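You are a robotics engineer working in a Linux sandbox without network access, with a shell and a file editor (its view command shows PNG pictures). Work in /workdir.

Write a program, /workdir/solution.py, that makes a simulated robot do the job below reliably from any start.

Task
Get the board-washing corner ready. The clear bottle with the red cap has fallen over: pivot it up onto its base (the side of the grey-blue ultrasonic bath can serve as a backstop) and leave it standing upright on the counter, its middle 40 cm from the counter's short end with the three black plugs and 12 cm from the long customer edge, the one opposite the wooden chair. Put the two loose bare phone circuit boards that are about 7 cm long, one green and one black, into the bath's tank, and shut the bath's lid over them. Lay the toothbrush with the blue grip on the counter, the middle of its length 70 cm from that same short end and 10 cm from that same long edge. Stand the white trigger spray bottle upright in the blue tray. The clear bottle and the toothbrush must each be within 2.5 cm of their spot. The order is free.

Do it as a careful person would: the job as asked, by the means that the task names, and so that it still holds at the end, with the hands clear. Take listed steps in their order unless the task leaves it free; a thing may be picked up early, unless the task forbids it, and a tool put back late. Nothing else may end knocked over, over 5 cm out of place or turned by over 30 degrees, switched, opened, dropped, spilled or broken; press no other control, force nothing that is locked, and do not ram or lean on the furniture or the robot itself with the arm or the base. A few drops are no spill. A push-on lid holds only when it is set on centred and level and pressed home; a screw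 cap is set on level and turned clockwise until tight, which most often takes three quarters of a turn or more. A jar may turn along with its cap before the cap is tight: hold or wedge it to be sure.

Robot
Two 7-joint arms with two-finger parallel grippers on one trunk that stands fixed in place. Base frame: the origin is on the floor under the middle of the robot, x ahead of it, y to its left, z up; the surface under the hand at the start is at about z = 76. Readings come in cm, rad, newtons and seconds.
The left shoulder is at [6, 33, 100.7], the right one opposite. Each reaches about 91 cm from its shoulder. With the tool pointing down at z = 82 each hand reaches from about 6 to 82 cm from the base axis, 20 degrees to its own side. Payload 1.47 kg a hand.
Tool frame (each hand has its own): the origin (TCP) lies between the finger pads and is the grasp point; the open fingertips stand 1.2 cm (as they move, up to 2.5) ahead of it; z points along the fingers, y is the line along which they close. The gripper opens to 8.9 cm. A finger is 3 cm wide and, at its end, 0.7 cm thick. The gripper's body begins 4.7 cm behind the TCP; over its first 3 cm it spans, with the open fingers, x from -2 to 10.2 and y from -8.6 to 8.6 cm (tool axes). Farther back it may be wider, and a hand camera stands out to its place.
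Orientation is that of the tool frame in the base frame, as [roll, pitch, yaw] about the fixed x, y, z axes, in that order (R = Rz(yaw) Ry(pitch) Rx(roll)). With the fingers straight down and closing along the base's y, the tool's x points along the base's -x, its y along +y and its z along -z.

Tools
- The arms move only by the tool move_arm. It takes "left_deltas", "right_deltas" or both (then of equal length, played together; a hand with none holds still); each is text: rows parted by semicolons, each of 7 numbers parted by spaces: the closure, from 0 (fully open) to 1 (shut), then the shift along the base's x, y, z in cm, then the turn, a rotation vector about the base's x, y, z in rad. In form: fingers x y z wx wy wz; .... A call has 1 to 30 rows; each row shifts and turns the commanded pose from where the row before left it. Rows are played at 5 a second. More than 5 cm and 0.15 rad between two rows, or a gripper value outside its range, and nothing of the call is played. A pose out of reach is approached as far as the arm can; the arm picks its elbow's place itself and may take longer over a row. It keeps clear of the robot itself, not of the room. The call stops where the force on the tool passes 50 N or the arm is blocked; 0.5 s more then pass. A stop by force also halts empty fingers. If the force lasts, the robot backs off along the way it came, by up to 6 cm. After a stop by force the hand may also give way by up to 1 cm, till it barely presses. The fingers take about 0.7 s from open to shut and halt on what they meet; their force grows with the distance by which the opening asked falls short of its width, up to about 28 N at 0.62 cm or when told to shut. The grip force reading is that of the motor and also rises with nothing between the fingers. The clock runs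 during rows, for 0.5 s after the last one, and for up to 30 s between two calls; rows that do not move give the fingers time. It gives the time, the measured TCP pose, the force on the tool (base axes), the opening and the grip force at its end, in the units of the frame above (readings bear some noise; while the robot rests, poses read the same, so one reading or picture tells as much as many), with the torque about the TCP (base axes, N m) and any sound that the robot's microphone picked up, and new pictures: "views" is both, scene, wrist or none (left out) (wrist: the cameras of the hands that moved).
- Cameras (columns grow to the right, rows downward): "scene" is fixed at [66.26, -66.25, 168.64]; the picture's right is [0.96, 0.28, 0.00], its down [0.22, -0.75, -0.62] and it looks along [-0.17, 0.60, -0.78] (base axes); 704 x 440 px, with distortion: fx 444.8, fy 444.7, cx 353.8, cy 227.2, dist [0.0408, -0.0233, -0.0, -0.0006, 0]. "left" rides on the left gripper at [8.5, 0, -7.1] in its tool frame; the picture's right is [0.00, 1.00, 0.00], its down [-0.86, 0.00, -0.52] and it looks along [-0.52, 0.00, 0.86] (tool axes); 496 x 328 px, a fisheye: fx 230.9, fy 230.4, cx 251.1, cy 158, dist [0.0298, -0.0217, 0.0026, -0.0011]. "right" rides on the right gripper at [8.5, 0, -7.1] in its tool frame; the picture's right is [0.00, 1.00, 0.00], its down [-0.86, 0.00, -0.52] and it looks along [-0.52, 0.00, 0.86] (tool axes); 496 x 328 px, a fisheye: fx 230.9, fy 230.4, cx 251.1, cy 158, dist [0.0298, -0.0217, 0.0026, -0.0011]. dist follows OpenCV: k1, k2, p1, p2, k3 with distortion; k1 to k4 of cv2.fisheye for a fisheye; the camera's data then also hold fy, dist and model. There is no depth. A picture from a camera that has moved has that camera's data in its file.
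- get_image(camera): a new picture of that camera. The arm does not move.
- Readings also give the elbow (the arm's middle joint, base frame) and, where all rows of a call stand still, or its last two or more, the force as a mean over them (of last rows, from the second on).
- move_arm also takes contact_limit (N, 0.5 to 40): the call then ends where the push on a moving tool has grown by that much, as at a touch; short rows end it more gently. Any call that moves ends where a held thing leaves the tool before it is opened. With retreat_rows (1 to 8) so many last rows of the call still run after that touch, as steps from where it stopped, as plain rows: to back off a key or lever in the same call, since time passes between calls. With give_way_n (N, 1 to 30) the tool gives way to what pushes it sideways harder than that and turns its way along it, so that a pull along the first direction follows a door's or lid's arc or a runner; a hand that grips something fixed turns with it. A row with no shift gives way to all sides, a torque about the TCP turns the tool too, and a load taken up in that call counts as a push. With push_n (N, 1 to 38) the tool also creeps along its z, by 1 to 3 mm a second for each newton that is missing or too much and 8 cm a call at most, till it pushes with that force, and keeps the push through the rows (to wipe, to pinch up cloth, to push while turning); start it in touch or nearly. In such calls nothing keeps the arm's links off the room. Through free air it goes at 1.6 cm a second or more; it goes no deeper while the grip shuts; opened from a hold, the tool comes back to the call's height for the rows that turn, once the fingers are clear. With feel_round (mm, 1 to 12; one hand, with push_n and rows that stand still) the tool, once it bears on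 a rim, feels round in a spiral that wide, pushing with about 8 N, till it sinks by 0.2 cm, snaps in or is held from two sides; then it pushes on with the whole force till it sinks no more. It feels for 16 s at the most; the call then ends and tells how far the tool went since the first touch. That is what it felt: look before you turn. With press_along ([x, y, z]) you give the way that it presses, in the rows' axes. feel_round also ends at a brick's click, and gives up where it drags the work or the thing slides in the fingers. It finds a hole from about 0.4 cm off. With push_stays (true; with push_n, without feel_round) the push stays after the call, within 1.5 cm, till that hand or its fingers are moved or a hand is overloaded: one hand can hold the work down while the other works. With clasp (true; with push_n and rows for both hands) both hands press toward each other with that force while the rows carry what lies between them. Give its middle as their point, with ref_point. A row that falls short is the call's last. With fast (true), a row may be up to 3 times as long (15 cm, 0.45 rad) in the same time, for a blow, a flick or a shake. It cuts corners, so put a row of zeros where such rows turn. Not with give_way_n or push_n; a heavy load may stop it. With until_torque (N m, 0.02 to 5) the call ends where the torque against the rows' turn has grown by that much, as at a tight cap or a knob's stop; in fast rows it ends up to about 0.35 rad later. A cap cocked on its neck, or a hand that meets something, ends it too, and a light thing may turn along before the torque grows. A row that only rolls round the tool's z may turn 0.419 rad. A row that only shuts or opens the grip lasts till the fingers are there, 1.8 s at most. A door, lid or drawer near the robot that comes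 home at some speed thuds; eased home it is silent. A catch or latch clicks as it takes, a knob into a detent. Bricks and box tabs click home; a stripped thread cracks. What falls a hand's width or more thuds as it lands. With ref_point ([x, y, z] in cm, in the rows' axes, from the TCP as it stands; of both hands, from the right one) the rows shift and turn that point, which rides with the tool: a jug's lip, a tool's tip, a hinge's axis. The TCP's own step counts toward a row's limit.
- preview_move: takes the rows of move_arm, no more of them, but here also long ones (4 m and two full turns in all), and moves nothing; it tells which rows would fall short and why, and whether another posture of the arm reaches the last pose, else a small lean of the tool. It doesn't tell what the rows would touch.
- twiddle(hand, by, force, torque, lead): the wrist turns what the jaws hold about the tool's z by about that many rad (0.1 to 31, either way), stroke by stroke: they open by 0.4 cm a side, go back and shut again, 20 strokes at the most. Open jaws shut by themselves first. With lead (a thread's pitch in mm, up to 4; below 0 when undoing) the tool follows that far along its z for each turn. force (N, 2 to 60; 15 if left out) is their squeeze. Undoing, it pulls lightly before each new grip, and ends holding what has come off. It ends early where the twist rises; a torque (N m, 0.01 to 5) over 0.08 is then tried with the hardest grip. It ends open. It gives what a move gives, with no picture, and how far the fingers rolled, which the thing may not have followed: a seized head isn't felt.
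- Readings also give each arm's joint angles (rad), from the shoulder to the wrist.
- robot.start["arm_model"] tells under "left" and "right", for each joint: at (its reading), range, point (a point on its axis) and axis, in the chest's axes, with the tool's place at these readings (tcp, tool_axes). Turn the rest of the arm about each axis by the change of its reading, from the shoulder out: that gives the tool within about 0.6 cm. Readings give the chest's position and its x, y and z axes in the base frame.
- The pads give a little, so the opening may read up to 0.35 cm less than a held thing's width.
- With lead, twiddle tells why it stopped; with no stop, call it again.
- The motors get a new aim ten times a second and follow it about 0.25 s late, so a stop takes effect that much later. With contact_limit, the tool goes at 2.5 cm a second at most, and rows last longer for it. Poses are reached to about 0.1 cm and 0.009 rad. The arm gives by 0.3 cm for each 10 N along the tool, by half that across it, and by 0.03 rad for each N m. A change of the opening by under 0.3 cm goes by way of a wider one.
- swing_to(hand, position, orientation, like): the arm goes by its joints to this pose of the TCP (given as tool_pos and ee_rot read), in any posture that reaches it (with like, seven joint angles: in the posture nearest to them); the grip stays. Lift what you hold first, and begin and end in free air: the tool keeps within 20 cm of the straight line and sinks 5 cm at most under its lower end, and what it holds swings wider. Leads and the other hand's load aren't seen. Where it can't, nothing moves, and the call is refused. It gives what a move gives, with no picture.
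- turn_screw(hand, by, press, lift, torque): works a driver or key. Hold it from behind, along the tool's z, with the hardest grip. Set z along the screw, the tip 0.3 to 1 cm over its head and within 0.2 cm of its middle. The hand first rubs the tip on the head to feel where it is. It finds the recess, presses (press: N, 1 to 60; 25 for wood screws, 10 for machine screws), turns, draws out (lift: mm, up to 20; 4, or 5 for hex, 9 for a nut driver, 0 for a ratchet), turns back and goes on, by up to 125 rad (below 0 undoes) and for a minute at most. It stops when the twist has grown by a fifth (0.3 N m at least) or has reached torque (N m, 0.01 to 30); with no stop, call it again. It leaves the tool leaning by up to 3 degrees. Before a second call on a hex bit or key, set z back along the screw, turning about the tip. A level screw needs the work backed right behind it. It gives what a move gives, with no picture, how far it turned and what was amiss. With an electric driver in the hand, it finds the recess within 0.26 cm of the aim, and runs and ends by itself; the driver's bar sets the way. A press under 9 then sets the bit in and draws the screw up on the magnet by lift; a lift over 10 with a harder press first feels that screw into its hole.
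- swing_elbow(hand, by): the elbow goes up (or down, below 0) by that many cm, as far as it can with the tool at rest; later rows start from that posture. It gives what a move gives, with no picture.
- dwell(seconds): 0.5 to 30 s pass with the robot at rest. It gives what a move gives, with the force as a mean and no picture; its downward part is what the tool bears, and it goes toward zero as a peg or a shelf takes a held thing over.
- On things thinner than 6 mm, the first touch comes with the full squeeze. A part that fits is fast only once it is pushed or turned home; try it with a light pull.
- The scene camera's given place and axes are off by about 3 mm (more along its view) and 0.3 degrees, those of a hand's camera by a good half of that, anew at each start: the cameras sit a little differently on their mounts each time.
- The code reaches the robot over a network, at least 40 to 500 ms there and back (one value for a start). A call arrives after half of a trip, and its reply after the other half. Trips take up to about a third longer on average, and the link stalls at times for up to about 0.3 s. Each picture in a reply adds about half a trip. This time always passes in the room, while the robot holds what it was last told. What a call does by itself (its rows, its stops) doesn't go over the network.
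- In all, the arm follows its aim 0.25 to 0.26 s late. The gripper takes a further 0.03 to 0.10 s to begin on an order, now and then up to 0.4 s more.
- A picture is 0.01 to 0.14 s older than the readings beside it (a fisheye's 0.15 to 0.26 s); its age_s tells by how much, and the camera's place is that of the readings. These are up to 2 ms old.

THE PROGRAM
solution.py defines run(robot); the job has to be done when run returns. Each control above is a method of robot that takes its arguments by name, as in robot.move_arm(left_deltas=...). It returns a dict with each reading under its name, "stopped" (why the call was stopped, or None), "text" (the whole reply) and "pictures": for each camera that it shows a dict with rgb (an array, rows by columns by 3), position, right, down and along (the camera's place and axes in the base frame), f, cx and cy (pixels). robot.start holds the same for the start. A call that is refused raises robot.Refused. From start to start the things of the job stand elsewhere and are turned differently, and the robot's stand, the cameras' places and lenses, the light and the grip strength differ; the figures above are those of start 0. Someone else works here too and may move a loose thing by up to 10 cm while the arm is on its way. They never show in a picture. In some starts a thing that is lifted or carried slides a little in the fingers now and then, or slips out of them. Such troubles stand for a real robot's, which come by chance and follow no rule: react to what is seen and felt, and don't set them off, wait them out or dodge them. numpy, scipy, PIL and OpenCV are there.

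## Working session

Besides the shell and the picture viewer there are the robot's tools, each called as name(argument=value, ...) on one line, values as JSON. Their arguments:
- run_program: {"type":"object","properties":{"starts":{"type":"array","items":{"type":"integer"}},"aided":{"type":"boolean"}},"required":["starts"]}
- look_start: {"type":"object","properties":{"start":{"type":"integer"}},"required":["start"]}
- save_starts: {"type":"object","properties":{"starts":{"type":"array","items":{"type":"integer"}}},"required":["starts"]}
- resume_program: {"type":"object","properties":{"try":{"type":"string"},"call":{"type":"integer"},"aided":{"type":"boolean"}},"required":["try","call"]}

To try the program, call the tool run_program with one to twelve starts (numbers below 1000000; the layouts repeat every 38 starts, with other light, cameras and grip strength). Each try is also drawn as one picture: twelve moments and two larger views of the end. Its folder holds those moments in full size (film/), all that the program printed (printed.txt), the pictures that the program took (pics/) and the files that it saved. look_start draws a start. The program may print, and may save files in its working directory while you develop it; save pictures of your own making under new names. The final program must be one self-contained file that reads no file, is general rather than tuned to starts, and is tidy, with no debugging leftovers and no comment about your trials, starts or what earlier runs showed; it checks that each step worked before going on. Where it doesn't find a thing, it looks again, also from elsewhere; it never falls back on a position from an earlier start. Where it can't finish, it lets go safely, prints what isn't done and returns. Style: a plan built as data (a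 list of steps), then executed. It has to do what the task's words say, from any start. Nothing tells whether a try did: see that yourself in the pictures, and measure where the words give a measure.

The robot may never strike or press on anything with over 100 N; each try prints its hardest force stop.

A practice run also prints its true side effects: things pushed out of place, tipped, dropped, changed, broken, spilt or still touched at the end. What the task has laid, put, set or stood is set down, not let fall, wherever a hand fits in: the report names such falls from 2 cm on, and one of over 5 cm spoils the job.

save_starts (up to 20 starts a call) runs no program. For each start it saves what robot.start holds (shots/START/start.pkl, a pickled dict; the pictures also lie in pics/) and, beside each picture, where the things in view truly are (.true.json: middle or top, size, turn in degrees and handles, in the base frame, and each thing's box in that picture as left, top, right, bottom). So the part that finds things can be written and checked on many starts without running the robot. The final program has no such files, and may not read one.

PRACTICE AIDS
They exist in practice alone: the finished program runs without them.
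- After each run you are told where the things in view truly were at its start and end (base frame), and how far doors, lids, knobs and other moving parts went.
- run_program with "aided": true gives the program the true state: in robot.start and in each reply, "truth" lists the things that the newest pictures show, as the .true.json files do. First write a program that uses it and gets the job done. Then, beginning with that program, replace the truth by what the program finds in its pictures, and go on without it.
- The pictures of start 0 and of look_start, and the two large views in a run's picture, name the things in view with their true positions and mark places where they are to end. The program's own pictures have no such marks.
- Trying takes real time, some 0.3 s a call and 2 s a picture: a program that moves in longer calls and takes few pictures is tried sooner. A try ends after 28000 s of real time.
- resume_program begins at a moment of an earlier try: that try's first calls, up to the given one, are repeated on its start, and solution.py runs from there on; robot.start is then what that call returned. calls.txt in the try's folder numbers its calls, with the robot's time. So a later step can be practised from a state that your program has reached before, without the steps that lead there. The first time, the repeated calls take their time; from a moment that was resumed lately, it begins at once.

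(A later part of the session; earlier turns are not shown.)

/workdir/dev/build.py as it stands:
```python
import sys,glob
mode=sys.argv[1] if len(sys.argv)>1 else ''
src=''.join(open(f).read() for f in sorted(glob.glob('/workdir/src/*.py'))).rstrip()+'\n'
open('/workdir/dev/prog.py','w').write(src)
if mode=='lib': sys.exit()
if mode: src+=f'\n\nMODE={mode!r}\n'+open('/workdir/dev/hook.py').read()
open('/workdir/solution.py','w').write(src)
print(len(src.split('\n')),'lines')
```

```bash
cd /workdir && cat src/70_job* src/80_plan*
```

```text
# ------------------------------------------------------------------------------------- the job

THINGS = ("bath", "bottle", "tray", "sprayer", "brush", *BOARDS)
USUAL_AREAS = {"bath": (24, -28), "bottle": (16, -30), "green board": (14, -20), "black board": (14, -20),
               "tray": (20, -62), "brush": (30, -66), "sprayer": (14, -100)}
SEARCH_AREAS = ((8, -32), (30, -16), (10, -50), (40, -34), (30, -66), (8, -76), (20, -96), (12, -120))


class NoWay(Trouble):
    """Something is in the way, so trying again at once won't help."""


def aim(way):
    """Where an option or a route meets its thing."""
    return way.legs["reach"].poses[-1].p


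class Job:
    """What is known of the things on the counter, and the skills that handle them."""

    def __init__(self, robot):
        self.rig = Rig(robot)
        self.views = self.rig.views()
        self.things = {"robot": Pose(np.zeros(3), np.eye(3))}   # the last known poses
        self.doubts = {}                    # how far off they may be; a lost thing has no entry
        self.misses = defaultdict(list)     # for each thing, the routes that ended in a failed grasp
        self.parked = set()
        self.lid_shut = False

    # ---- getting about

    def planner(self, **checks):
        rig = self.rig
        return Planner(rig.arms, {hand: rig.pose(hand) for hand in HANDS},
                       {hand: rig.read(hand, "joint angles") for hand in HANDS}, Solids(self.things), **checks)

    def rise(self, hand):
        """Brings the hand up to where it can swing."""
        rig, arm, pose = self.rig, self.rig.arms[hand], self.rig.pose(hand)
        if pose.p[2] < SAFE_HEIGHT - 2:
            route = self.planner().onward(ways_up(arm, pose, rig.opening[hand]), hand)
            if route:
                rig.move(hand, route.legs["rise"].poses)
            elif rig.move(hand, [arm.raised(pose, 10), arm.above(pose)], limit=10):
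                raise Trouble(f"the {hand} hand met something on its way up")

    def park(self, hand):
        if hand not in self.parked:
            arm = self.rig.arms[hand]
            side = np.sign(arm.shoulder[1])
            pose = Pose(np.array([26, side * 60, SAFE_HEIGHT + 4]), downward(side * 50))
            postures = arm.postures(pose)
            self.rise(hand)
            self.rig.swing(hand, pose, postures[np.argmin(np.abs(postures[:, 2]))])
            self.parked.add(hand)

    def go(self, route):
        """Brings the route's hand to its first pose, with the other arm out of the way."""
        hand = route.hand
        for other in set(HANDS) - {hand}:
            self.park(other)
        self.parked.discard(hand)
        if route.swing is not None:
            self.rise(hand)
            self.rig.swing(hand, self.rig.arms[hand].above(route.poses[0]), route.swing)
        self.rig.open(hand, route.legs["look"].opening)
        self.rig.move(hand, [route.poses[0]])

    # ---- looking

    def believe(self, name, pose, doubt):
        self.things[name], self.doubts[name] = pose, doubt
        if name == "counter":
            self.things.update(dict.fromkeys(("fixtures", "clutter", "cord"), pose))
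        if name == "bath":
            self.things["lid"] = lid_pose(pose, LID_OPEN)

    def notice(self, wanted=None, held=None):
        """Updates the things that the newest views show, and returns their names."""
        seen = set()
        for name in THINGS:
            if name == held or self.in_tank(name) or (name == "bath" and self.lid_shut):
                continue
            sighting, worth_a_search = None, True
            if name in self.doubts:
                sighting, worth_a_search = track(name, self.views, self.things, self.doubts[name])
            if not sighting and (worth_a_search or name == wanted):
                sighting = detect(name, self.views, self.things)
            if sighting:
                self.believe(name, sighting.pose, sighting.doubt)
                seen.add(name)
        return seen

    def look(self, hand, wanted=None, held=None):
        self.views = self.rig.look(hand)
        return self.notice(wanted, held)

    def take_views(self, options):
        """Takes pictures from one of these poses; tells whether one could be reached."""
        route = self.planner().fresh(options)
        if route:
            self.go(route)
            self.views = self.rig.look(route.hand)
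        return bool(route)

    def search(self, name, doubt=1.3):
        """Looks for a thing where it was, then along the counter, and for a board lastly in the tank."""
        counter, last = self.things["counter"], self.things.get(name)
        places = counter.at([(*area, 0) for area in (USUAL_AREAS[name], *SEARCH_AREAS)])
        stations = [top_views(place, counter) for place in sorted(places, key=partial(apart, last.p if last else places[0]))]
        if last:
            stations.insert(0, side_views(last) if name == "sprayer" else top_views(last.p, counter))
        for options in stations:
            if self.take_views(options) and name in self.notice(name) and self.doubts[name] < doubt:
                return
        self.doubts.pop(name, None)
        if name in BOARDS and last and self.take_views(tank_views(self.things["bath"])):
            if uppermost_in_tank(self.views, self.things) == name:
                self.believe(name, self.things["bath"].raised(TANK_FLOOR), 3.0)
                raise Trouble(f"the {name} has fallen into the tank")
        raise NoWay(f"the {name} is not to be seen")

    def survey(self):
        """Finds the counter and the bath, and whatever lies about."""
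        stations = [views_of(np.array([45, y, TOP]), (0, 30, -30), (23, 35)) for y in (30, 0, -30)]
        while not (sighting := find_counter(self.views)):
            if not stations:
                raise NoWay("the counter is not to be seen")
            self.take_views(stations.pop(0))
        self.believe("counter", sighting.pose, 3.0)
        self.notice()
        for area in ((12, -18), (20, -64), (10, -100)):
            counter = self.things["counter"]
            if self.take_views(top_views(counter.at((*area, 0)), counter)):
                sighting = track("counter", self.views, self.things, self.doubts["counter"])[0]
                if sighting and sighting.doubt < self.doubts["counter"]:
                    self.believe("counter", sighting.pose, sighting.doubt)
                self.notice()
        if self.doubts.get("bath", np.inf) > 1.5:
            self.search("bath")

    def close_in(self, name, options):
        """Moves up to a thing, and returns a route planned on what is seen from there."""
        rig, misses = self.rig, self.misses[name]
        starts = [(miss.hand, miss.poses[0]) for miss in misses]
        dead_ends = [(hand, start) for hand, start in starts if sum(start.near(pose, 2.5, 10) for _, pose in starts) > 1]

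        def weighed():
            for option in options():
                option.cost += 5 * sum(apart(aim(option), aim(miss)) < 1.5 for miss in misses)
                yield option

        for _ in range(6):
            if name not in self.doubts:
                self.search(name)
            route = self.planner().fresh(weighed(), dead_ends)
            if not route:
                raise NoWay(f"no free way to handle the {name} was found")
            self.go(route)
            hand = route.hand
            if name not in self.look(hand, name) or self.doubts[name] > 1.3:
                dead_ends.append((hand, rig.pose(hand)))
                self.search(name)
                continue
            nearby = [option for option in weighed() if option.poses[0].near(rig.pose(hand), 2.5, 10)]
            route = self.planner(approve=rig.can_follow).onward(nearby, hand)
            if route:
                rig.open(hand, route.legs["look"].opening)
                rig.move(hand, [route.poses[0]])
                return route
            dead_ends.append((hand, rig.pose(hand)))
        raise NoWay(f"the hand could not be brought up to the {name}")

    # ---- handling

    def touch_down(self, hand, goal, slack):
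        """Lowers the fingertips gently; tells whether they met something within the slack of the goal's height."""
        early = self.rig.move(hand, [goal.raised(slack + 0.45)], pace=1.5, limit=3)
        met = not early and self.rig.move(hand, [goal.raised(-0.8)], pace=0.2, limit=3)
        return met and self.rig.pose(hand).p[2] < goal.p[2] + slack

    def grasp(self, name, route):
        """Takes hold of the thing, and returns its pose in the tool frame."""
        rig, hand, reach = self.rig, route.hand, route.legs["reach"]
        grip, goal = reach.grip, reach.poses[-1]
        reached = self.touch_down(hand, goal, grip.footing) if grip.footing else not rig.move(hand, [goal], 1.5, 3)
        if reached:
            rig.squeeze(hand, grip)
        if not (reached and rig.holds(hand, grip)):
            self.misses[name].append(route)
            self.let_go(hand, grip, [route.poses[0]])
            raise Trouble(f"the fingers did not get hold of the {name}")
        return reach.held

    def carry(self, name, hand, grip, poses, pace=2.0, limit=None):
        touched = self.rig.move(hand, poses, pace, limit)
        if not self.rig.holds(hand, grip):
            raise Trouble(f"the {name} slipped from the fingers")
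        return touched

    def set_down(self, name, hand, grip, poses):
        """Lowers the held thing through the poses until it rests; returns how far over the last one."""
        end = poses[-1]
        if not (self.carry(name, hand, grip, [*poses[:-1], end.raised(0.6)], 1.0, 3.5)
                or self.carry(name, hand, grip, [end.raised(-1.5)], 0.25, 3.5)):
            raise Trouble(f"the {name} found no support")
        return self.rig.pose(hand).p[2] - end.p[2]

    def unhook(self, hand, grip):
        """Lets go and rises a little; a thing that hangs on is set back and let go anew."""
        rig, start = self.rig, self.rig.pose(hand)
        rig.release(hand, grip)
        for _ in range(3):
            if not rig.move(hand, [start.raised(1.0)], pace=0.5, limit=3):
                return
            rig.move(hand, [start], pace=0.5)
            rig.squeeze(hand, grip)
            rig.release(hand, grip)

    def let_go(self, hand, grip, poses):
        if grip.sink and self.rig.holds(hand, grip):
            self.unhook(hand, grip)
        self.rig.open(hand, grip.opening)
        self.rig.move(hand, poses, pace=1.5)

    def bring(self, name, route, grip, trail):
        """Lifts and carries the held thing, noting the way; a heavy one must keep its weight on the hand."""
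        rig, hand = self.rig, route.hand
        stretches = [(pose, 1.0, None) for pose in route.legs["lift"].poses]
        stretches += [(pose, 2.0, 0.7 * grip.weight) for pose in route.legs["carry"].poses]
        for pose, pace, limit in stretches:
            if self.carry(name, hand, grip, [pose], pace, limit) or (grip.weight and rig.load(hand) < grip.weight / 2):
                raise Trouble(f"the {name} has slid down in the fingers or met something")
            trail.append(pose)

    def give_up(self, name, hand, grip, held, trail, lift=2.0):
        """Sets the thing down on a free place, if it is still held, and lets go; it must be found anew."""
        rig = self.rig
        rig.play(hand, np.zeros((6, 6)))
        with suppress(Trouble):
            if rig.holds(hand, grip):
                way, down = way_back(name, grip, held, [*trail, rig.pose(hand)], Solids(self.things))
                if len(way) > 1:
                    self.carry(name, hand, grip, [pose.raised(lift) for pose in way], pace=1.5)
                self.set_down(name, hand, grip, [down])
        with suppress(Trouble):
            if rig.holds(hand, grip):
                rig.move(hand, [rig.pose(hand).raised(-30)], pace=1.0, limit=1.5)
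        pose = rig.pose(hand).times(held)
        self.things[name] = Pose(np.array([*pose.p[:2], self.things[name].p[2]]), pose.R)
        del self.doubts[name]
        self.let_go(hand, grip, [rig.arms[hand].raised(rig.pose(hand), 5)])

    def transfer(self, name, options):
        """Picks a thing up, carries it over its goal, looks once more, and sets it down."""
        rig, route = self.rig, self.close_in(name, options)
        hand, reach = route.hand, route.legs["reach"]
        held, grip = self.grasp(name, route), reach.grip
        trail = [rig.pose(hand)]
        try:
            self.bring(name, route, grip, trail)
            before, self.views = dict(self.things), rig.look(hand)
            self.things[name] = rig.pose(hand).times(held)
            seen = self.notice(held=name)
            self.things[name] = before[name]
            if any(other not in before or not self.things[other].near(before[other], 0.6, 180) for other in seen):
                route = self.planner().onward(reach.onward(rig.pose(hand)), hand)
                if not route:
                    raise Trouble(f"the place for the {name} is no longer free")
                self.bring(name, route, grip, trail)
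            if self.set_down(name, hand, grip, route.legs["lower"].poses) > 2.0:
                raise Trouble(f"the {name} met something before it was down")
        except Trouble:
            if rig.pose(hand).near(trail[0], 3.5, 180):
                self.misses[name].append(route)
            self.give_up(name, hand, grip, held, trail)
            raise
        self.believe(name, rig.pose(hand).times(held), 0.9)
        self.let_go(hand, grip, route.legs["leave"].poses)
        self.confirm(name, hand)

    def confirm(self, name, hand):
        """Looks where a thing that was just handled has come to rest."""
        if name not in self.look(hand, name) and not self.in_tank(name):
            self.search(name)

    # ---- skills

    def first_possible(self, name, *skills):
        """Uses the first of the skills that finds a way."""
        for skill in skills:
            try:
                return skill()
            except NoWay:
                if skill is skills[-1] or name not in self.doubts:
                    raise

    def lay_brush(self):
        self.first_possible("brush", lambda: self.transfer("brush", lambda: brush_options(self.things)),
                            lambda: self.drag("brush", lambda: brush_drags(self.things)))

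    def put_board(self, name):
        self.transfer(name, lambda: tank_options(self.things, name))

    def put_free_board(self, name):
        if name not in self.things:
            raise NoWay(f"the {name} is not in sight yet")
        self.put_board(name)

    def drag(self, name, options):
        rig, route = self.rig, self.close_in(name, options)
        hand, goal, end = route.hand, route.legs["reach"].poses[-1], route.legs["drag"].poses[-1]
        rig.open(hand, 0)
        if self.touch_down(hand, goal, 0.55):
            rig.move(hand, [end.raised(rig.pose(hand).p[2] - goal.p[2] - 0.1)], pace=0.6, limit=12)
            self.believe(name, self.things[name].shifted((rig.pose(hand).p - goal.p) * [1, 1, 0]), 2.0)
        else:
            self.misses[name].append(route)
        rig.move(hand, [rig.pose(hand).backed(LOOK_BACK)])
        rig.open(hand, WIDEST)
        self.confirm(name, hand)

    def free_and_put_board(self, name):
        """Puts a board into the tank or, where there is no room for that, first moves it to a freer place."""
        self.first_possible(name, lambda: self.put_board(name),
                            lambda: self.transfer(name, lambda: shift_options(self.things, name)),
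                            lambda: self.drag(name, lambda: board_drags(self.things, name)))

    def pivot_bottle(self):
        """Holds the cap and pivots the bottle, whose base bears lightly on the counter all the way."""
        rig, route = self.rig, self.close_in("bottle", self.pivot_options)
        hand, arc = route.hand, route.legs["raise"].poses + route.legs["pivot"].poses
        held = self.grasp("bottle", route)
        sag, trail = 0.2, [rig.pose(hand)]
        try:
            for poses in (arc[i:i + 2] for i in range(0, len(arc), 2)):
                self.carry("bottle", hand, CAP_GRIP, [pose.raised(-sag) for pose in poses], pace=1.2)
                trail += poses
                borne = CAP_GRIP.weight - rig.load(hand)
                sag += 0.15 if borne < 0.7 else -np.clip((borne - 3) / 35, 0, 0.5)
        except Trouble:
            self.give_up("bottle", hand, CAP_GRIP, held, trail, lift=0.0)
            raise
        self.believe("bottle", level(rig.pose(hand).at(held.p)), 0.9)
        self.let_go(hand, CAP_GRIP, route.legs["leave"].poses)
        self.confirm("bottle", hand)

    def pivot_options(self):
        if self.bottle_stands():
            raise Trouble("the bottle is standing already")
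        return pivot_options(self.things)

    def move_bottle(self, options):
        def while_standing():
            if not self.bottle_stands():
                raise NoWay("the bottle is not standing")
            return options()
        self.transfer("bottle", while_standing)

    def clear_bottle_from_boards(self):
        boards = [name for name in BOARDS if name in self.things and not self.in_tank(name)]
        self.move_bottle(lambda: aside_options(self.things, boards) if boards else spot_options(self.things))

    def place_bottle(self):
        self.move_bottle(lambda: spot_options(self.things))

    def shut_lid(self):
        """Pushes the lid over and presses it lightly, to feel that it lies on the rim."""
        if not all(map(self.in_tank, BOARDS)):
            raise NoWay("a board is still outside the tank")
        self.take_views(tank_views(self.things["bath"]))
        self.notice("bath")
        rig, route = self.rig, self.planner().fresh(lid_options(self.things))
        if not route:
            raise NoWay("no free way to the lid was found")
        self.go(route)
        hand, arc = route.hand, route.legs["push"].poses
        try:
            if rig.move(hand, [*route.legs["reach"].poses, *arc[:-1]], pace=1.0, limit=12):
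                raise Trouble("the lid resisted")
            met = rig.move(hand, [arc[-1].raised(-1.0)], pace=0.2, limit=5)
            self.lid_shut = met and abs(rig.pose(hand).p[2] - arc[-1].p[2]) < 0.5
        finally:
            rig.move(hand, [rig.pose(hand).backed(LOOK_BACK)])
        if self.lid_shut:
            self.things["lid"] = lid_pose(self.things["bath"], 0)
        self.look(hand)

    def stand_sprayer(self):
        self.search("tray", doubt=2.5)      # the sprayer may hide much of it
        self.search("sprayer")
        self.transfer("sprayer", lambda: sprayer_options(self.things))

    def inspect(self):
        """Looks over the places where things were left."""
        counter = self.things["counter"]
        if self.take_views(top_views(counter.at((14, -56, 0)), counter)):
            self.notice()

    def withdraw(self):
        for hand in HANDS:
            self.park(hand)

    # ---- checks

    def knows(self, *names):
        return all(name in self.doubts for name in names)

    def on_spot(self, name, spot):
        return self.knows(name) and apart(self.things[name].p, self.things["counter"].at(spot)) < 1.6

    def in_tank(self, name):
        if name not in BOARDS or not self.knows(name, "bath"):
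            return False
        x, y, z = self.things["bath"].local(self.things[name].p)
        return abs(x) < 3.8 and abs(y) < 6.5 and z > TANK_FLOOR - 1

    def bottle_stands(self):
        return self.knows("bottle") and self.things["bottle"].R[2, 2] > 0.95

    def bottle_on_spot(self):
        return self.bottle_stands() and self.on_spot("bottle", BOTTLE_SPOT)

    def bottle_clear_of_boards(self):
        return all(self.in_tank(name) or (apart(self.things[name].p, self.things["bottle"].p) > 14
                                          if self.knows(name, "bottle") else self.bottle_on_spot())
                   for name in BOARDS)

    def sprayer_in_tray(self):
        if not self.knows("sprayer", "tray"):
            return False
        u, v, _ = self.things["tray"].local(self.things["sprayer"].p)
        return abs(u) < 2.8 and abs(v) < 1.8


# ------------------------------------------------------------------------------------ the plan


class Step(NamedTuple):
    what: str
    do: Callable
    done: Callable
    asked: bool = True                      # False for a step that only eases a later one


SURVEY = Step("find the counter and the bath", Job.survey, lambda job: job.knows("counter", "bath"))
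PLAN = [
    *(Step(f"put the {name} into the tank if it lies free",
           partial(Job.put_free_board, name=name), partial(Job.in_tank, name=name), asked=False) for name in BOARDS),
    Step("pivot the bottle up onto its base", Job.pivot_bottle, Job.bottle_stands),
    Step("stand the bottle clear of the boards", Job.clear_bottle_from_boards, Job.bottle_clear_of_boards, asked=False),
    *(Step(f"put the {name} into the tank",
           partial(Job.free_and_put_board, name=name), partial(Job.in_tank, name=name)) for name in BOARDS),
    Step("stand the bottle on its spot", Job.place_bottle, Job.bottle_on_spot),
    Step("shut the lid", Job.shut_lid, lambda job: job.lid_shut),
    Step("lay the toothbrush on its spot", Job.lay_brush, lambda job: job.on_spot("brush", BRUSH_SPOT)),
    Step("stand the spray bottle in the tray", Job.stand_sprayer, Job.sprayer_in_tray),
]
ROUNDS = 3
TRIES = 6


def attempt(what, action):
    """Runs an action; tells whether another try at once could help."""
    try:
        action()
    except Trouble as trouble:
        print(f"{what}: {trouble}")
        return not isinstance(trouble, NoWay)
    return True


def carry_out(step, job):
    for _ in range(TRIES):
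        if step.done(job) or not attempt(step.what, partial(step.do, job)):
            break
    return step.done(job)


def run(robot):
    job = Job(robot)
    undone = [step for step in PLAN if step.asked]
    for _ in range(ROUNDS if carry_out(SURVEY, job) else 0):
        for step in PLAN:
            carry_out(step, job)
        attempt("inspect the work", job.inspect)
        undone = [step for step in PLAN if step.asked and not step.done(job)]
        if not undone:
            break
    attempt("draw the arms back", job.withdraw)
    print("Not done: " + "; ".join(step.what for step in undone) if undone else "All steps are done.")
```

```bash
cd /workdir && cat src/50_vision*; cat dev/hook.py; cat dev/rep.sh
```

```text
# -------------------------------------------------------------------------------------- vision
# A thing is found by drawing its coloured parts as a camera would see them, and sliding and turning
# that drawing over the picture, both laid flat onto a level plane at the height of those parts.

IN, OUT, ANY = 1, 2, 3                      # a part has the colour, lacks it, or tells nothing


def ramp(values, low, high):
    return np.clip((values - low) / (high - low), 0, 1)


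class Tones:
    """Of each pixel of a flattened picture: lightness, and red and blue as logarithms against green."""

    def __init__(self, rgb, pitch):
        red, green, blue = np.log(np.maximum(rgb, 0) + 0.04).transpose(2, 0, 1)
        self.red, self.blue, self.light, self.pitch = red - green, blue - green, rgb.mean(2), pitch
        self.green = -(self.red + self.blue) / 2

    def square(self, size):
        return np.ones((int(size / self.pitch) | 1,) * 2, np.uint8)

    def against(self, operation, size):
        """Lightness relative to the surroundings, with dark or bright things under that size taken out."""
        return self.light / (cv2.morphologyEx(self.light, operation, self.square(size)) + 1e-3)

    def dark(self, full, none, size=8):
        return ramp(self.against(cv2.MORPH_CLOSE, size), none, full)

    def bright(self, full, none):
        return ramp(self.against(cv2.MORPH_OPEN, 1.5), none, full)

    def pale(self):
        """Where nothing dark or coloured is near."""
        return cv2.erode(ramp(np.hypot(self.red, self.blue), 0.16, 0.08) * ramp(self.light, 0.35, 0.5), self.square(1))

    def on_blue(self):
        return cv2.morphologyEx(ramp(self.blue, 0.12, 0.24), cv2.MORPH_CLOSE, self.square(1.5))

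    def corroded(self):
        """Where a greenish spot is near."""
        spots = cv2.GaussianBlur(-self.red - 2 * np.maximum(self.blue, 0), (0, 0), 0.2 / self.pitch)
        return ramp(cv2.dilate(spots, self.square(7)), 0.05, 0.09)


COLOURS = {
    "worktop": lambda t: ramp(t.light - 3 * np.maximum(t.blue, 0), 0.45, 0.8),
    "slate": lambda t: ramp(t.blue - t.red, 0.08, 0.18) * ramp(t.red, -0.04, -0.09) * ramp(t.blue, 0, 0.04),
    "not slate": lambda t: 1 - COLOURS["slate"](t),
    "red": lambda t: ramp(t.red, 0.25, 0.55) * ramp(np.abs(t.blue), 0.35, 0.2),
    "blue": lambda t: ramp(t.blue, 0.12, 0.24) * ramp(t.red, 0.05, -0.05),
    "violet": lambda t: COLOURS["blue"](t) * ramp(t.red + 0.85 * t.blue, -0.02, 0.04),
    "teal": lambda t: ramp(t.red, -0.1, -0.32) * ramp(np.abs(t.blue), 0.2, 0.12),
    "green": lambda t: ramp(t.green, 0.03, 0.1) * ramp(t.blue, 0.02, -0.02),
    "black": lambda t: t.dark(0.48, 0.8) * ramp(np.hypot(t.red, t.blue), 0.22, 0.12),
    "corroded black": lambda t: COLOURS["black"](t) * (0.6 + 0.4 * t.corroded()),
    "dark": lambda t: t.dark(0.5, 0.85),
    "dim": lambda t: t.dark(0.62, 0.88),
    "glass": lambda t: ramp(t.red, -0.015, -0.05) * ramp(t.red, -0.16, -0.11) * ramp(t.blue, 0.09, 0.05),
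    "speck": lambda t: t.dark(0.85, 1.0, 3) * t.pale(),
    "ridge": lambda t: np.maximum(t.bright(1.1, 1.0) * t.pale(), t.bright(1.5, 1.3) * t.on_blue()),
}


def box(low, high):
    return np.array(list(product(*zip(low, high))), float)


def drum(*rings):
    """Points on circles round the z axis, each given by its height and radius."""
    return np.array([(radius * np.cos(angle), radius * np.sin(angle), z)
                     for z, radius in rings for angle in np.radians(np.arange(0, 360, 20))])


class Look(NamedTuple):
    """How a thing shows when it rests in one way."""
    rest: Pose                              # the thing's pose where its anchor is at the origin and its yaw zero
    height: float                           # of the anchor, the middle of its most striking part
    size: float                             # of that part
    reach: float                            # of the drawing round the anchor
    pitch: float                            # of the drawing's pixels
    ring: float                             # width of the surroundings that should lack the colour
    layers: tuple                           # weight, colour, and parts in the order of painting
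    needs: float                            # the least quality of a fit
    turns: range = range(0, 360, 15)
    depth: float = 45                       # from the customer edge, within which it is first looked for
    rival: tuple = ()                       # layers of a like thing, which must not fit better
    shown: float = 0.6                      # the least share of the drawing that must be in clear view


def at_rest(x=0.0, y=0.0, z=0.0, axes=np.eye(3)):
    return Pose(np.array([x, y, z], float), axes)


def board_layers(colour, shade, shields=()):
    """An L-shaped plate; the shields on its face may gleam."""
    main, tab = box((-3.6, -2.2, 0.1), (1.9, 2.2, 0.1)), box((1.9, -2.2, 0.1), (3.6, 0.6, 0.1))
    plate = [(IN, main), (IN, tab), *shields]
    return (0.55, colour, plate), (0.25, shade, plate), (0.2, shade, [(IN, tab), (ANY, main), *shields])


def board_looks(sides, rivals):
    """A board lies face up or, after a fall, maybe face down."""
    return [Look(at_rest(axes=turn(X, roll)), 0.1, 5, 5.5, 0.08, 0.8, layers, needs, depth=28, rival=rival)
            for roll, needs, layers, rival in zip((0, 180), (0.54, 0.61), sides, rivals)]


def brush_layers(way):
    """Grip, neck and bristles; with way -1, the head is at the wrong end of the grip."""
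    def part(start, end, width, low, high):
        return box((way * start - 3.5, -width / 2, low), (way * end - 3.5, width / 2, high))

    return ((0.7, "violet", [(IN, part(-3.5, 3.5, 1.2, 0.5, 1.0))]),
            (0.15, "ridge", [(ANY, part(3.5, 11.5, 0.6, 0.7, 0.7)), (IN, part(6.3, 9.7, 0.5, 0.7, 0.7))]),
            (0.15, "speck", [(IN, part(10.3, 12.8, 1.0, 0.8, 1.6))]))


def counter_layers():
    """The white top ends at the customer edge, and at the short end as far as the socket board."""
    everything = (ANY, box((-20, -99, 0), (99, 20, 0)))
    yield 0.5, "worktop", [everything, (OUT, box((-5, -75, 0), (0, 0, 0))), (IN, box((0, -75, 0), (4, 0, 0)))]
    yield 0.5, "worktop", [everything, (OUT, box((0, 0, 0), (22, 8, 0))), (IN, box((0, -6, 0), (22, 0, 0)))]


def bath_layers():
    """The housing, the tank's mouth, and the display and key; the open lid may hide some of each."""
    body, desk = box((-5.2, -7.8, 0.5), (5.2, 7.8, 9.8)), box((-5.1, -13.3, 0.5), (5.1, -7.8, 7))
    mouth = box((-3.85, -6.5, 9.8), (3.85, 6.5, 9.8))
    display, key = box((-3.5, -12.4, 7), (-1.7, -8.9, 7)), box((1.9, -11.4, 7), (3.3, -10, 7))
    lid = (ANY, lid_pose(at_rest(), LID_OPEN).at(box((0, -8, 0), (10.6, 8, 1))))
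    yield 0.35, "slate", [(IN, desk), (ANY, display), (ANY, key), (IN, body), (ANY, mouth), lid]
    yield 0.4, "not slate", [(IN, mouth), lid]
    yield 0.25, "not slate", [(IN, display), (IN, key), (OUT, body)]


def sprayer_layers():
    """Collar, trigger and nozzle each count for themselves; the white head hides parts of them."""
    collar, trigger = drum((20.7, 1.55), (23, 1.55)) - 0.25 * X, box((-4.55, -0.5, 20.2), (-4.05, 0.5, 24))
    nozzle, nozzle_top = (box((-6, -0.8, z), (-4.75, 0.8, 26.65)) for z in (25.3, 26.65))
    head = [(OUT, box((-4.6, -1.3, 24), (2.6, 1.3, 26.9))), (OUT, box((-2, -1.3, 23.5), (3.5, 1.3, 25)))]
    body = (ANY, box((-5.2, -3, 1), (5.2, 3, 10)))
    yield 0.4, "teal", [body, (ANY, trigger), (IN, collar), *head]
    yield 0.2, "teal", [body, (ANY, collar), (IN, trigger), (ANY, nozzle), *head]
    yield 0.4, "teal", [(ANY, trigger), (IN, nozzle), *head, (IN, nozzle_top)]


SHIELDS = [(ANY, box((-2.9, -0.7, 0.1), (-0.6, 1.4, 0.1))), (ANY, box((2.3, -1.5, 0.1), (3.3, 0.1, 0.1)))]
GREEN_SIDES = board_layers("green", "dim", SHIELDS), board_layers("green", "dim")
BLACK_SIDES = board_layers("corroded black", "dark", SHIELDS), board_layers("black", "dark")
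CAP = [(IN, drum((17.5, 1.7), (20.2, 1.7)))]
SHOULDER = [(ANY, drum((0, 3.3), (10.6, 3.3))), (IN, drum((10.6, 3.3), (11.7, 3.2), (16.6, 1.4))), (ANY, CAP[0][1])]
LOOKS = {
    "counter": [Look(at_rest(-13, 35), 0, 0, 50, 0.2, 8, tuple(counter_layers()), 0.65, range(-66, 67, 6))],
    "bath": [Look(at_rest(), 9.8, 16, 17, 0.1, 1.0, tuple(bath_layers()), 0.65)],
    "bottle": [Look(at_rest(-18.75, 0, 3.2, turn(Y, 90)), 3.2, 3.2, 12, 0.1, 0.8,
                    ((0.65, "red", CAP), (0.35, "glass", SHOULDER)), 0.52, range(0, 360, 10)),
               Look(at_rest(), 18.75, 3.4, 5, 0.06, 0.7, ((1, "red", CAP),), 0.66, range(1))],
    "tray": [Look(at_rest(), 1, 11, 12, 0.15, 1, ((1, "blue", [(IN, box((-7.9, -4.9, 0.3), (7.9, 4.9, 1.6)))]),),
                  0.7, range(0, 180, 10), shown=0.35)],
    "brush": [Look(at_rest(3.5), 0.7, 2.5, 14.5, 0.1, 0.6, brush_layers(1), 0.5, range(0, 360, 10),
                   rival=brush_layers(-1))],
    "sprayer": [Look(at_rest(), 22, 3, 11, 0.08, 0.6, tuple(sprayer_layers()), 0.55, depth=30)],
    "green board": board_looks(GREEN_SIDES, BLACK_SIDES),
    "black board": board_looks(BLACK_SIDES, GREEN_SIDES),
}


def balanced(rgb):
    """Scales a picture so that the counter's white becomes 1; burnt-out pixels stay without colour."""
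    light = rgb.mean(2) + 1
    white = np.percentile(light, 88)
    sound = np.where(rgb.max(2) < 250, light, 0)
    bright = sound >= min(0.85 * white, np.percentile(sound, 96))
    cast = np.median((rgb[bright] + 1) / light[bright, None], axis=0)
    return (np.minimum(rgb / cast, 255 / cast.max()) / white).astype(np.float32)


class View:
    """A picture, balanced to the white of the counter, and the camera that took it."""

    def __init__(self, picture, robot_spheres):
        self.origin = np.array(picture["position"], float)
        self.axes = np.array([picture["right"], picture["down"], picture["along"]], float)
        self.focal = np.array([picture["f"], picture.get("fy", picture["f"])])
        self.centre = np.array([picture["cx"], picture["cy"]])
        self.dist, self.fisheye = picture["dist"], picture["model"] == "fisheye"
        rgb = np.asarray(picture["rgb"], np.float32)
        self.clear = np.zeros(rgb.shape[:2], np.uint8)
        cv2.circle(self.clear, self.centre.astype(int).tolist(), int(1.12 * self.focal[0]), 1, -1)
        ranges = np.linalg.norm(robot_spheres[:, :3] - self.origin, axis=1)
        for pixel, radius, distance in zip(self.project(robot_spheres[:, :3]), robot_spheres[:, 3], ranges):
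            if distance > radius + 4:
                cv2.circle(self.clear, pixel.astype(int).tolist(), int(self.focal[0] * (radius + 0.45) / distance), 0, -1)
        self.rgb = balanced(rgb)

    def project(self, points):
        """Pixels of the points; those that the lens can't take in lie far outside the picture."""
        local = (points - self.origin) @ self.axes.T
        off_axis = np.hypot(local[..., 0], local[..., 1]) + 1e-9
        angle = np.arctan2(off_axis, local[..., 2])
        radius = angle if self.fisheye else np.tan(np.minimum(angle, 1.0))
        radius = radius * np.polyval([*(self.dist[::-1] if self.fisheye else self.dist[1::-1]), 1], radius ** 2)
        return self.centre + self.focal * local[..., :2] * (np.where(angle < 1.3, radius, 9) / off_axis)[..., None]


class Patch:
    """What a view shows of a level square round a point, as if seen from straight above."""

    def __init__(self, view, middle, reach, pitch, hiders):
        self.eye, self.middle, self.pitch, self.half = view.origin, middle, pitch, int(reach / pitch)
        ticks = np.arange(-self.half, self.half + 1) * pitch
        pixels = view.project(middle + ticks[:, None] * X + ticks[:, None, None] * Y).astype(np.float32)
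        self.tones = Tones(cv2.remap(view.rgb, pixels, None, cv2.INTER_LINEAR, None, cv2.BORDER_REPLICATE), pitch)
        self.clear = cv2.remap(view.clear, pixels, None, cv2.INTER_NEAREST)
        for corners in hiders:
            if corners[:, 2].max() > middle[2] + 0.5 and corners[:, 2].min() < self.eye[2] - 3:
                self.paint(self.clear, np.clip(corners, [-999, -999, middle[2]], 999), 0, middle)
        self.signs = cache(self.sign)

    def sign(self, colour):
        """Up to 0.5 where a pixel has the colour, down to -0.5 where it lacks it, and 0 where it is hidden."""
        signs = ((COLOURS[colour](self.tones) - 0.5) * self.clear).astype(np.float32)
        return cv2.GaussianBlur(signs, (0, 0), 0.14 / self.pitch)

    def paint(self, canvas, corners, value, middle):
        """Fills the outline that the corners have from the camera, on a square canvas round the middle."""
        sight = corners - self.eye
        flat = self.eye + sight * ((middle[2] - self.eye[2]) / np.minimum(sight[:, 2:], -3))
        pixels = (flat - middle)[:, :2] / self.pitch + len(canvas) // 2
        cv2.fillConvexPoly(canvas, cv2.convexHull(np.round(pixels * 16).astype(np.int32)), value, cv2.LINE_8, 4)

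    def stencils(self, look, anchor):
        """For each layer its weight, its colour, and which pixels round the anchor should have and lack it."""
        pose, side = anchor.times(look.rest), 2 * int(look.reach / self.pitch) + 1
        brush = cv2.getStructuringElement(cv2.MORPH_ELLIPSE, (2 * round(look.ring / self.pitch) + 1,) * 2)
        for weight, colour, parts in look.layers:
            canvas = np.zeros((side, side), np.uint8)
            for role, corners in parts:
                self.paint(canvas, pose.at(corners), role, anchor.p + look.height * UP)
            inside = (canvas == IN).astype(np.uint8)
            around = cv2.dilate(inside, brush) * ((canvas == 0) | (canvas == OUT))
            if inside.any() and around.any():
                shown = min(1, inside.sum() * self.pitch ** 2 / 1.2)
                yield weight * shown, colour, *(mask / np.float32(mask.sum()) for mask in (inside, around))

    def match(self, look, yaw):
        """Slides the drawing over the patch; returns the best score and the anchor's pose for it."""
        scores = np.zeros((2 * (self.half - int(look.reach / self.pitch)) + 1,) * 2)
        for weight, colour, inside, around in self.stencils(look, level(self.middle, yaw)):
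            scores += weight * cv2.matchTemplate(self.signs(colour), inside - around, cv2.TM_CCORR)
        row, column = np.array(np.unravel_index(scores.argmax(), scores.shape)) - len(scores) // 2
        return float(scores.max()), level(self.middle + self.pitch * (column * X + row * Y), yaw)

    def judge(self, look, anchor):
        """How well the parts in clear view stand out from their surroundings, and their share of the drawing."""
        column, row = np.round((anchor.p - self.middle)[:2] / self.pitch).astype(int) + self.half
        half = int(look.reach / self.pitch)
        window = np.s_[row - half:row + half + 1, column - half:column + half + 1]
        total, share = 0.0, 1e-6
        for weight, colour, inside, around in self.stencils(look, anchor):
            seen, surroundings = (np.sum(self.clear[window] * mask) + 1e-6 for mask in (inside, around))
< truncated lines 262-285 >
...      for step in look.turns.step / np.array([2, 4, 8, 16]):
            best = max(best, *ranked(fine, (best[1].yaw - step, best[1].yaw + step)), key=itemgetter(0))
        return best

    if view.origin[2] < TOP + look.height + 8:
        return None
    rough = patch(seed, slack, 3 * look.pitch)
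    if rough.clear.mean() < 0.05:
        return None
    leads = ranked(rough, yaws)[:3]
    fine = patch(leads[0][1].p, 12 * look.pitch, look.pitch)
    anchor = ranked(fine, [lead.yaw for _, lead in leads])[0][1]
    if len(yaws) > 1:
        anchor = max(map(refined, both_ways(anchor.yaw) if look.rival else [anchor.yaw]), key=itemgetter(0))[1]
    quality, share = fine.judge(look, anchor)
    needs = max(look.needs, np.prod(fine.judge(look._replace(layers=look.rival), anchor)) / share + 0.02)
    sight = view.origin - fine.middle
    return Sighting(anchor.times(look.rest), quality - needs, share, 0.2 + 0.012 * (sight @ sight) / sight[2] / share)


def seeds(look, view, hiders, counter, allowed):
    """Allowed places where the look's first colour stands out at about its size."""
    middle = counter.at((25, -70, look.height))
    if view.origin[2] < middle[2] + 8:
        return
    patch = Patch(view, middle, 80, 0.4, hiders)
    ticks = np.arange(-patch.half, patch.half + 1) * patch.pitch
    places = middle + ticks[:, None] * X + ticks[:, None, None] * Y
    colour = (patch.signs(look.layers[0][1]) + 0.5) * patch.clear * (counter.local(places)[..., 0] > 0)
    narrow, wide = (cv2.GaussianBlur(colour, (0, 0), factor * look.size / patch.pitch) for factor in (0.3, 0.7))
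    contrast = (narrow - wide) * allowed(places)
    for _ in range(4):
        row, column = np.unravel_index(contrast.argmax(), contrast.shape)
        if contrast[row, column] > 0.06:
            yield places[row, column]
        cv2.circle(contrast, (int(column), int(row)), int(0.8 * look.size / patch.pitch), 0, -1)


def hiders_of(name, things):
    """Corners of the boxes that may hide the thing."""
    own = {name, "counter", "clutter", "cord", "robot", *{"bath": ["lid"], "brush": ["tray"]}.get(name, [])}
    return [pose.at(box(middle - half - radius, middle + half + radius))
            for other, pose in things.items() if other not in own for middle, half, radius in SHAPES[other]]


def surest(name, sightings):
    """Of the convincing sightings that agree with the best one, that with the least doubt."""
    good = [seen for seen in sightings
            if seen and seen.margin > 0 and seen.share > LOOKS[name][0].shown and seen.doubt < 3]
    best = max(good, key=lambda seen: seen.margin * seen.share ** 2 / (1 + seen.doubt), default=None)
    return min((seen for seen in good if seen.pose.near(best.pose, 3, 20)), key=attrgetter("doubt"), default=None)


def look_of(name, pose):
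    """The look of a thing that rests in this pose, and the pose of that look's anchor."""
    anchors = [(look, pose.times(look.rest.inverse())) for look in LOOKS[name]]
    return max(anchors, key=lambda entry: entry[1].R[2, 2])


def track(name, views, things, doubt):
    """Looks for a thing round its last pose, which stands if it agrees with a view that is less sure.

    Returns a sighting or None, and whether that place is in view at all.
    """
    last, hiders = things[name], hiders_of(name, things)
    usual, anchor = look_of(name, last)
    glimpses = [fit(usual, view, hiders, anchor.p, 0.6, [anchor.yaw]) for view in views]
    glimpses = [seen for seen in glimpses if seen and seen.share > 0.3 and seen.doubt < 2.5]
    if not glimpses:
        return None, False

    def agrees(seen):
        return seen.margin > 0 and seen.pose.near(last, 0.6 * (doubt + seen.doubt), 180 if len(usual.turns) == 1 else 20)

    glimpse, kept = min(glimpses, key=attrgetter("doubt")), Sighting(last, 0, 0, doubt)
    if agrees(glimpse) and glimpse.doubt > 1.1 * doubt:
        return kept, True
    looks = [look for look in LOOKS[name] if look.height == usual.height]
    sighting = surest(name, [fit(look, view, hiders, anchor.p, 3, look.turns) for look in looks for view in views])
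    if not sighting:
        return kept if agrees(glimpse) else None, True
    faint = sighting.margin < 0.05 and sighting.doubt > 1.0
    if sighting.doubt > 1.1 * doubt and (faint or agrees(sighting) or agrees(glimpse)):
        return kept, True
    return sighting, True


def detect(name, views, things):
    """Looks for a thing where it belongs, on the free stretch beside the bath, and near its last pose."""
    counter, hiders = things["counter"], hiders_of(name, things)

    def allowed(look, places):
        x, y, _ = np.moveaxis(counter.local(places), -1, 0)
        usual = (x < np.where(y > -25, 45, look.depth)) & (y < 0)
        return usual | (apart(places, things[name].p) < 13 if name in things else False)

    def credible(seen):
        """From afar, a standing bottle's cap looks like that of one lying farther off."""
        toppled = name in things and abs(things[name].R[2, 2]) > 0.9 > abs(seen.pose.R[2, 2])
        return allowed(LOOKS[name][0], seen.pose.p) and not (toppled and (seen.doubt > 1.3 or seen.margin < 0.06))

    found = [fit(look, view, hiders, seed, look.size / 2 + 1, look.turns) for look in LOOKS[name] for view in views
             for seed in seeds(look, view, hiders, counter, partial(allowed, look))]
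    return surest(name, [seen for seen in found if seen and credible(seen)])


def find_counter(views):
    look = LOOKS["counter"][0]
    return surest("counter", [fit(look, view, [], 50 * X, 45, look.turns) for view in views])


def uppermost_in_tank(views, things):
    """The board that lies on top in the tank, or None; the gleaming steel allows only a faint fit."""
    hiders, scores = hiders_of("", {part: things[part] for part in ("bath", "lid")}), {None: 0}
    for name, view in product(BOARDS, [view for view in views if view.fisheye]):
        looks = [look._replace(height=TANK_FLOOR + 0.3, rest=look.rest.raised(TANK_FLOOR), needs=look.needs - 0.3, rival=())
                 for look in LOOKS[name]]
        fits = [fit(look, view, hiders, things["bath"].p, 3.5, look.turns) for look in looks]
        scores[name] = max((seen.margin * seen.share for seen in fits if seen), default=0)
    return max(scores, key=scores.get)
import sys, pickle, time, os
sys.path.insert(0, '/workdir/dev')
import world, types
np.set_printoptions(precision=2, suppress=True, linewidth=200)
_P = types.SimpleNamespace(**globals())
_S = dict(truth={}, fresh={}, n=0, calls=0, t0=time.time())
_call = Rig.call
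import builtins
_LOG = open('log.txt', 'w', buffering=1)
def log(*a): builtins.print(*a, file=_LOG)
def print(*a): log(*a); (a[0].startswith(("All", "Not")) and builtins.print(*a))
def _take(reply):
    if reply.get('pictures'):
        T = world.keyed(reply.get('truth') or [])
        _S['fresh'] = T; _S['truth'].update(T)
        pickle.dump(dict(pictures=reply['pictures'], truth=T, all=dict(_S['truth']), readings={k: v for k, v in reply.items() if k not in ('pictures', 'text', 'truth')}, things={k: tuple(v) for k, v in _S['job'].things.items()} if 'job' in _S else {}, doubts=dict(_S['job'].doubts) if 'job' in _S else {}, tag=_S.get('tag')), open('look%02d.pkl' % _S['n'], 'wb'))
        log('      [look %d]' % _S['n']); _S['n'] += 1
def call(self, control, **a):
    r = _call(self, control, **a); _S['calls'] += 1
    h = a.get('hand') or ('left' if 'left_deltas' in a else 'right')
    L = {**self.readings, **r}
    if control == 'preview_move':
        log('    #%d preview' % _S['calls'], r['text'][:200]); return r
    log('    #%d %s %s t%.0f' % (_S['calls'], control[:2], h[0], L['time_s']), L[h + '_tool_pos'], 'F', r.get(h + '_mean force', L[h + '_wrist_force']), 'q', np.round(L[h + '_joint angles'], 1), 'w', L[h + '_grip_width'], 'lim', a.get('contact_limit', ''), 'TOUCH' if 'as was asked' in (r['stopped'] or '') else r['stopped'] or '', [l[:160] for l in r['text'].split('\n') if not l.startswith(('left_', 'right_', 'time', 'chest', 'stopped in', 'truth', '{', '[', 'left joints', 'right joints', 'picture'))] or '')
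    _take(r); return r
Rig.call = call
_init = Job.__init__
def init(self, robot):
    _init(self, robot); _take(robot.start); _S['job'] = self
Job.__init__ = init
_attempt = attempt
def attempt(what, action):
    log('==', what, '(real %.0f s)' % (time.time() - _S['t0'])); _S['tag'] = what
    return _attempt(what, action)
def _true(name):
    F = dict(_S['truth'])
    F.pop('lid', None)
    if 'lid' in _S['fresh']: F['lid'] = _S['fresh']['lid']
    return world.poses(_P, F).get(name), any(world.NAMES.get(k) == name for k in _S['fresh'])
def _err(name, pose):
    true, fresh = _true(name)
    if true is None: return ''
    if name == 'bottle':
        d = pose.at((0, 0, 19)) - true.at((0, 0, 19)); y = 0 if pose.R[2, 2] > .9 else wrapped(heading(pose.R[:, 2]) - heading(true.R[:, 2]))
    elif name == 'counter':
        return 'err spots %s %s' % tuple(true.local(pose.at(s))[:2] - s[:2] for s in (BOTTLE_SPOT, BRUSH_SPOT))
    else:
        d = pose.p - true.p; y = wrapped(pose.yaw - true.yaw)
        if name == 'tray': y = (y + 90) % 180 - 90
        if pose.R[2, 2] * true.R[2, 2] < 0: y = 999
    bad = (np.linalg.norm(d[:2]) > 1.5 or abs(y) > 12) and fresh
    return 'err %s %.0f%s%s' % (d, y, '' if fresh else ' stale', ' BAD' if bad else '')
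def _wrap(f, label):
    def g(name, *a):
        t0 = time.time(); r = f(name, *a); s = r[0] if label == 'track' else r
        if label == 'track' and not r[1]: return r
        log('      %s %s' % (label, name), 'None' if not s else ('kept' if s.share == 0 else 'm%.2f sh%.2f d%.2f' % s[1:]) + ' %s %.0f ' % (s.pose.p, s.pose.yaw) + _err(name, s.pose), '%.1fs' % (time.time() - t0))
        return r
    return g
track, detect = _wrap(track, 'track'), _wrap(detect, 'detect')
_uit = uppermost_in_tank
def uppermost_in_tank(*a):
    r = _uit(*a); log('      tank', r); return r
_fc = find_counter
def find_counter(views):
    s = _fc(views); log('      counter', s and ('m%.2f sh%.2f d%.2f ' % s[1:] + _err('counter', s.pose))); return s

if 'only' in MODE: PLAN[:] = PLAN[-2:]
if 'front' in MODE: PLAN[:] = PLAN[:-2]
if MODE.startswith('slip'):
    _bring, _play = Job.bring, Rig.play
    _I = dict(done=set(), armed=None, rng=None)
    def bring(self, name, route, grip, trail):
        if _I['rng'] is None:
            _I['rng'] = np.random.default_rng(int(abs(self.things['sprayer' if 'sprayer' in self.things else 'bath'].p[:2] @ (977, 131))))
        key = name + str('tank' if route.legs['lift'].poses[0].p[2] > 85 and name in BOARDS else '')
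        if key not in _I['done'] and (MODE == 'slip' or any(w in name for w in MODE.split('-')[1:])):
            _I['done'].add(key)
            way = np.array([trail[-1].p] + [p.p for leg in ('lift', 'carry') for p in route.legs[leg].poses])
            total = np.linalg.norm(np.diff(way, axis=0), axis=1).sum(); first = np.linalg.norm(way[1] - way[0])
            _I['armed'] = [0.7 * first + _I['rng'].random() * (total - 0.7 * first), grip]
            if 'late' in MODE:
                ps = [trail[-1]] + [p for leg in ('lift', 'carry') for p in route.legs[leg].poses]
                total = sum(max(np.linalg.norm(a.offset(b)[0]), 4 * np.linalg.norm(a.offset(b)[1])) for a, b in zip(ps, ps[1:]))
                _I['armed'][0] = total - _I['rng'].uniform(1, 18)
            if 'near' in MODE and key.endswith('tank'): _I['armed'][0] = total - _I['rng'].uniform(2, 16)
            log('  INJECT', name, 'at %.1f of %.1f (lift %.1f)' % (_I['armed'][0], total, first))
        try: return _bring(self, name, route, grip, trail)
        finally: _I['armed'] = None
    def play(self, hand, steps, openings=None, **options):
        if _I['armed'] and not openings:
            left, grip = _I['armed']; run = np.cumsum(np.maximum(np.linalg.norm(np.array(steps)[:, :3], axis=1), 4 * ('late' in MODE) * np.linalg.norm(np.array(steps)[:, 3:], axis=1)))
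            if run[-1] < left: _I['armed'][0] -= run[-1]
            else:
                _I['armed'] = None; k = max(0, int(np.searchsorted(run, left)) - (0 if grip.weight else 2)); shut = self.opening[hand]
                steps = np.vstack([steps, np.zeros((3, 6))])[:min(30, k + 4)]
                wide = self.read(hand, 'grip_width') + 0.45
                r = _play(self, hand, steps, [shut] * k + [wide] * (len(steps) - k), **options)
                _play(self, hand, np.zeros((3, 6)), [shut] * 3)
                if not r['stopped']: r['stopped'] = 'injected: as was asked' if grip.weight else 'injected: the held thing left the tool'
                return r
        return _play(self, hand, steps, openings, **options)
    Job.bring, Rig.play = bring, play
if MODE.startswith('cord'):
    _bring2 = Job.bring
    _D = dict(done=set(), rng=None)
    def bring(self, name, route, grip, trail):
        if name in BOARDS and not _D['done'] and route.legs['lift'].poses[0].p[2] > 85:
            _D['done'].add(name); rig, hand = self.rig, route.hand
            rng = _D['rng'] = _D['rng'] or np.random.default_rng(int(abs(self.things[name].p[:2] @ (977, 131))))
            up = route.legs['lift'].poses[0]; c = (rng.uniform(29, 32.5), rng.uniform(-16, -12), 0); at = self.things['counter'].at(c)
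            log('  INJECT', name, 'over', np.round(c, 1))
            goal = Pose(np.array([*at[:2], up.p[2]]), turn(UP, rng.uniform(-30, 30)) @ up.R)
            self.carry(name, hand, grip, [up, goal, goal.raised(-5)])
            shut = rig.opening[hand]; rig.open(hand, 7.8); rig.open(hand, shut)
            raise Trouble('injected drop')
        return _bring2(self, name, route, grip, trail)
    Job.bring = bring
if MODE.startswith('falls'):
    PLAN[:] = [PLAN[0]._replace(asked=True)]; TRIES = 6; ROUNDS = 1; Job.inspect = Job.withdraw = lambda self: None
    _F = {211: [7, 7], 218: [10.5, 10.5, 10.5], 226: [13, 13]}[int(os.getcwd().split('start')[-1])]
    _bring3 = Job.bring
    def bring(self, name, route, grip, trail):
        if _F:
            rig, hand, h = self.rig, route.hand, _F.pop(0)
            log('  INJECT', name, 'from', h)
            self.carry(name, hand, grip, [rig.pose(hand).raised(h)])
            shut = rig.opening[hand]; rig.open(hand, 7.8); rig.open(hand, shut)
            raise Trouble('injected drop')
        return _bring3(self, name, route, grip, trail)
    Job.bring = bring
if 'boards' in MODE: PLAN[:] = PLAN[:6]; ROUNDS = 1; Job.inspect = Job.withdraw = lambda self: None
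#!/bin/bash
# usage: rep.sh RUN  -> brief of each start's log
for d in /workdir/runs/$1_start*; do n=${d##*start}; echo "--- $n (layout $((n%38))) looks $(grep -c '\[look' $d/log.txt)"; grep -v '^    #\|^      \[look\|^== \|^      track\|^      detect\|^      counter\|^      tank' $d/log.txt | sed 's/; the commanded.*//; s/stopped in row [0-9]* (.* hand)//' | cut -c1-150; grep ' BAD' $d/log.txt | sort | uniq -c | sort -rn | head -4| cut -c1-130; done
```

```bash
cd /workdir && python3 dev/build.py && grep -n "truth\|open(" solution.py | head; cp -r src dev/src_041
```

```text
1886 lines
950:    def open(self, hand, opening):
1460:        self.rig.open(hand, route.legs["look"].opening)
1562:                rig.open(hand, route.legs["look"].opening)
1617:        self.rig.open(hand, grip.opening)
1707:        rig.open(hand, 0)
1714:        rig.open(hand, WIDEST)
```

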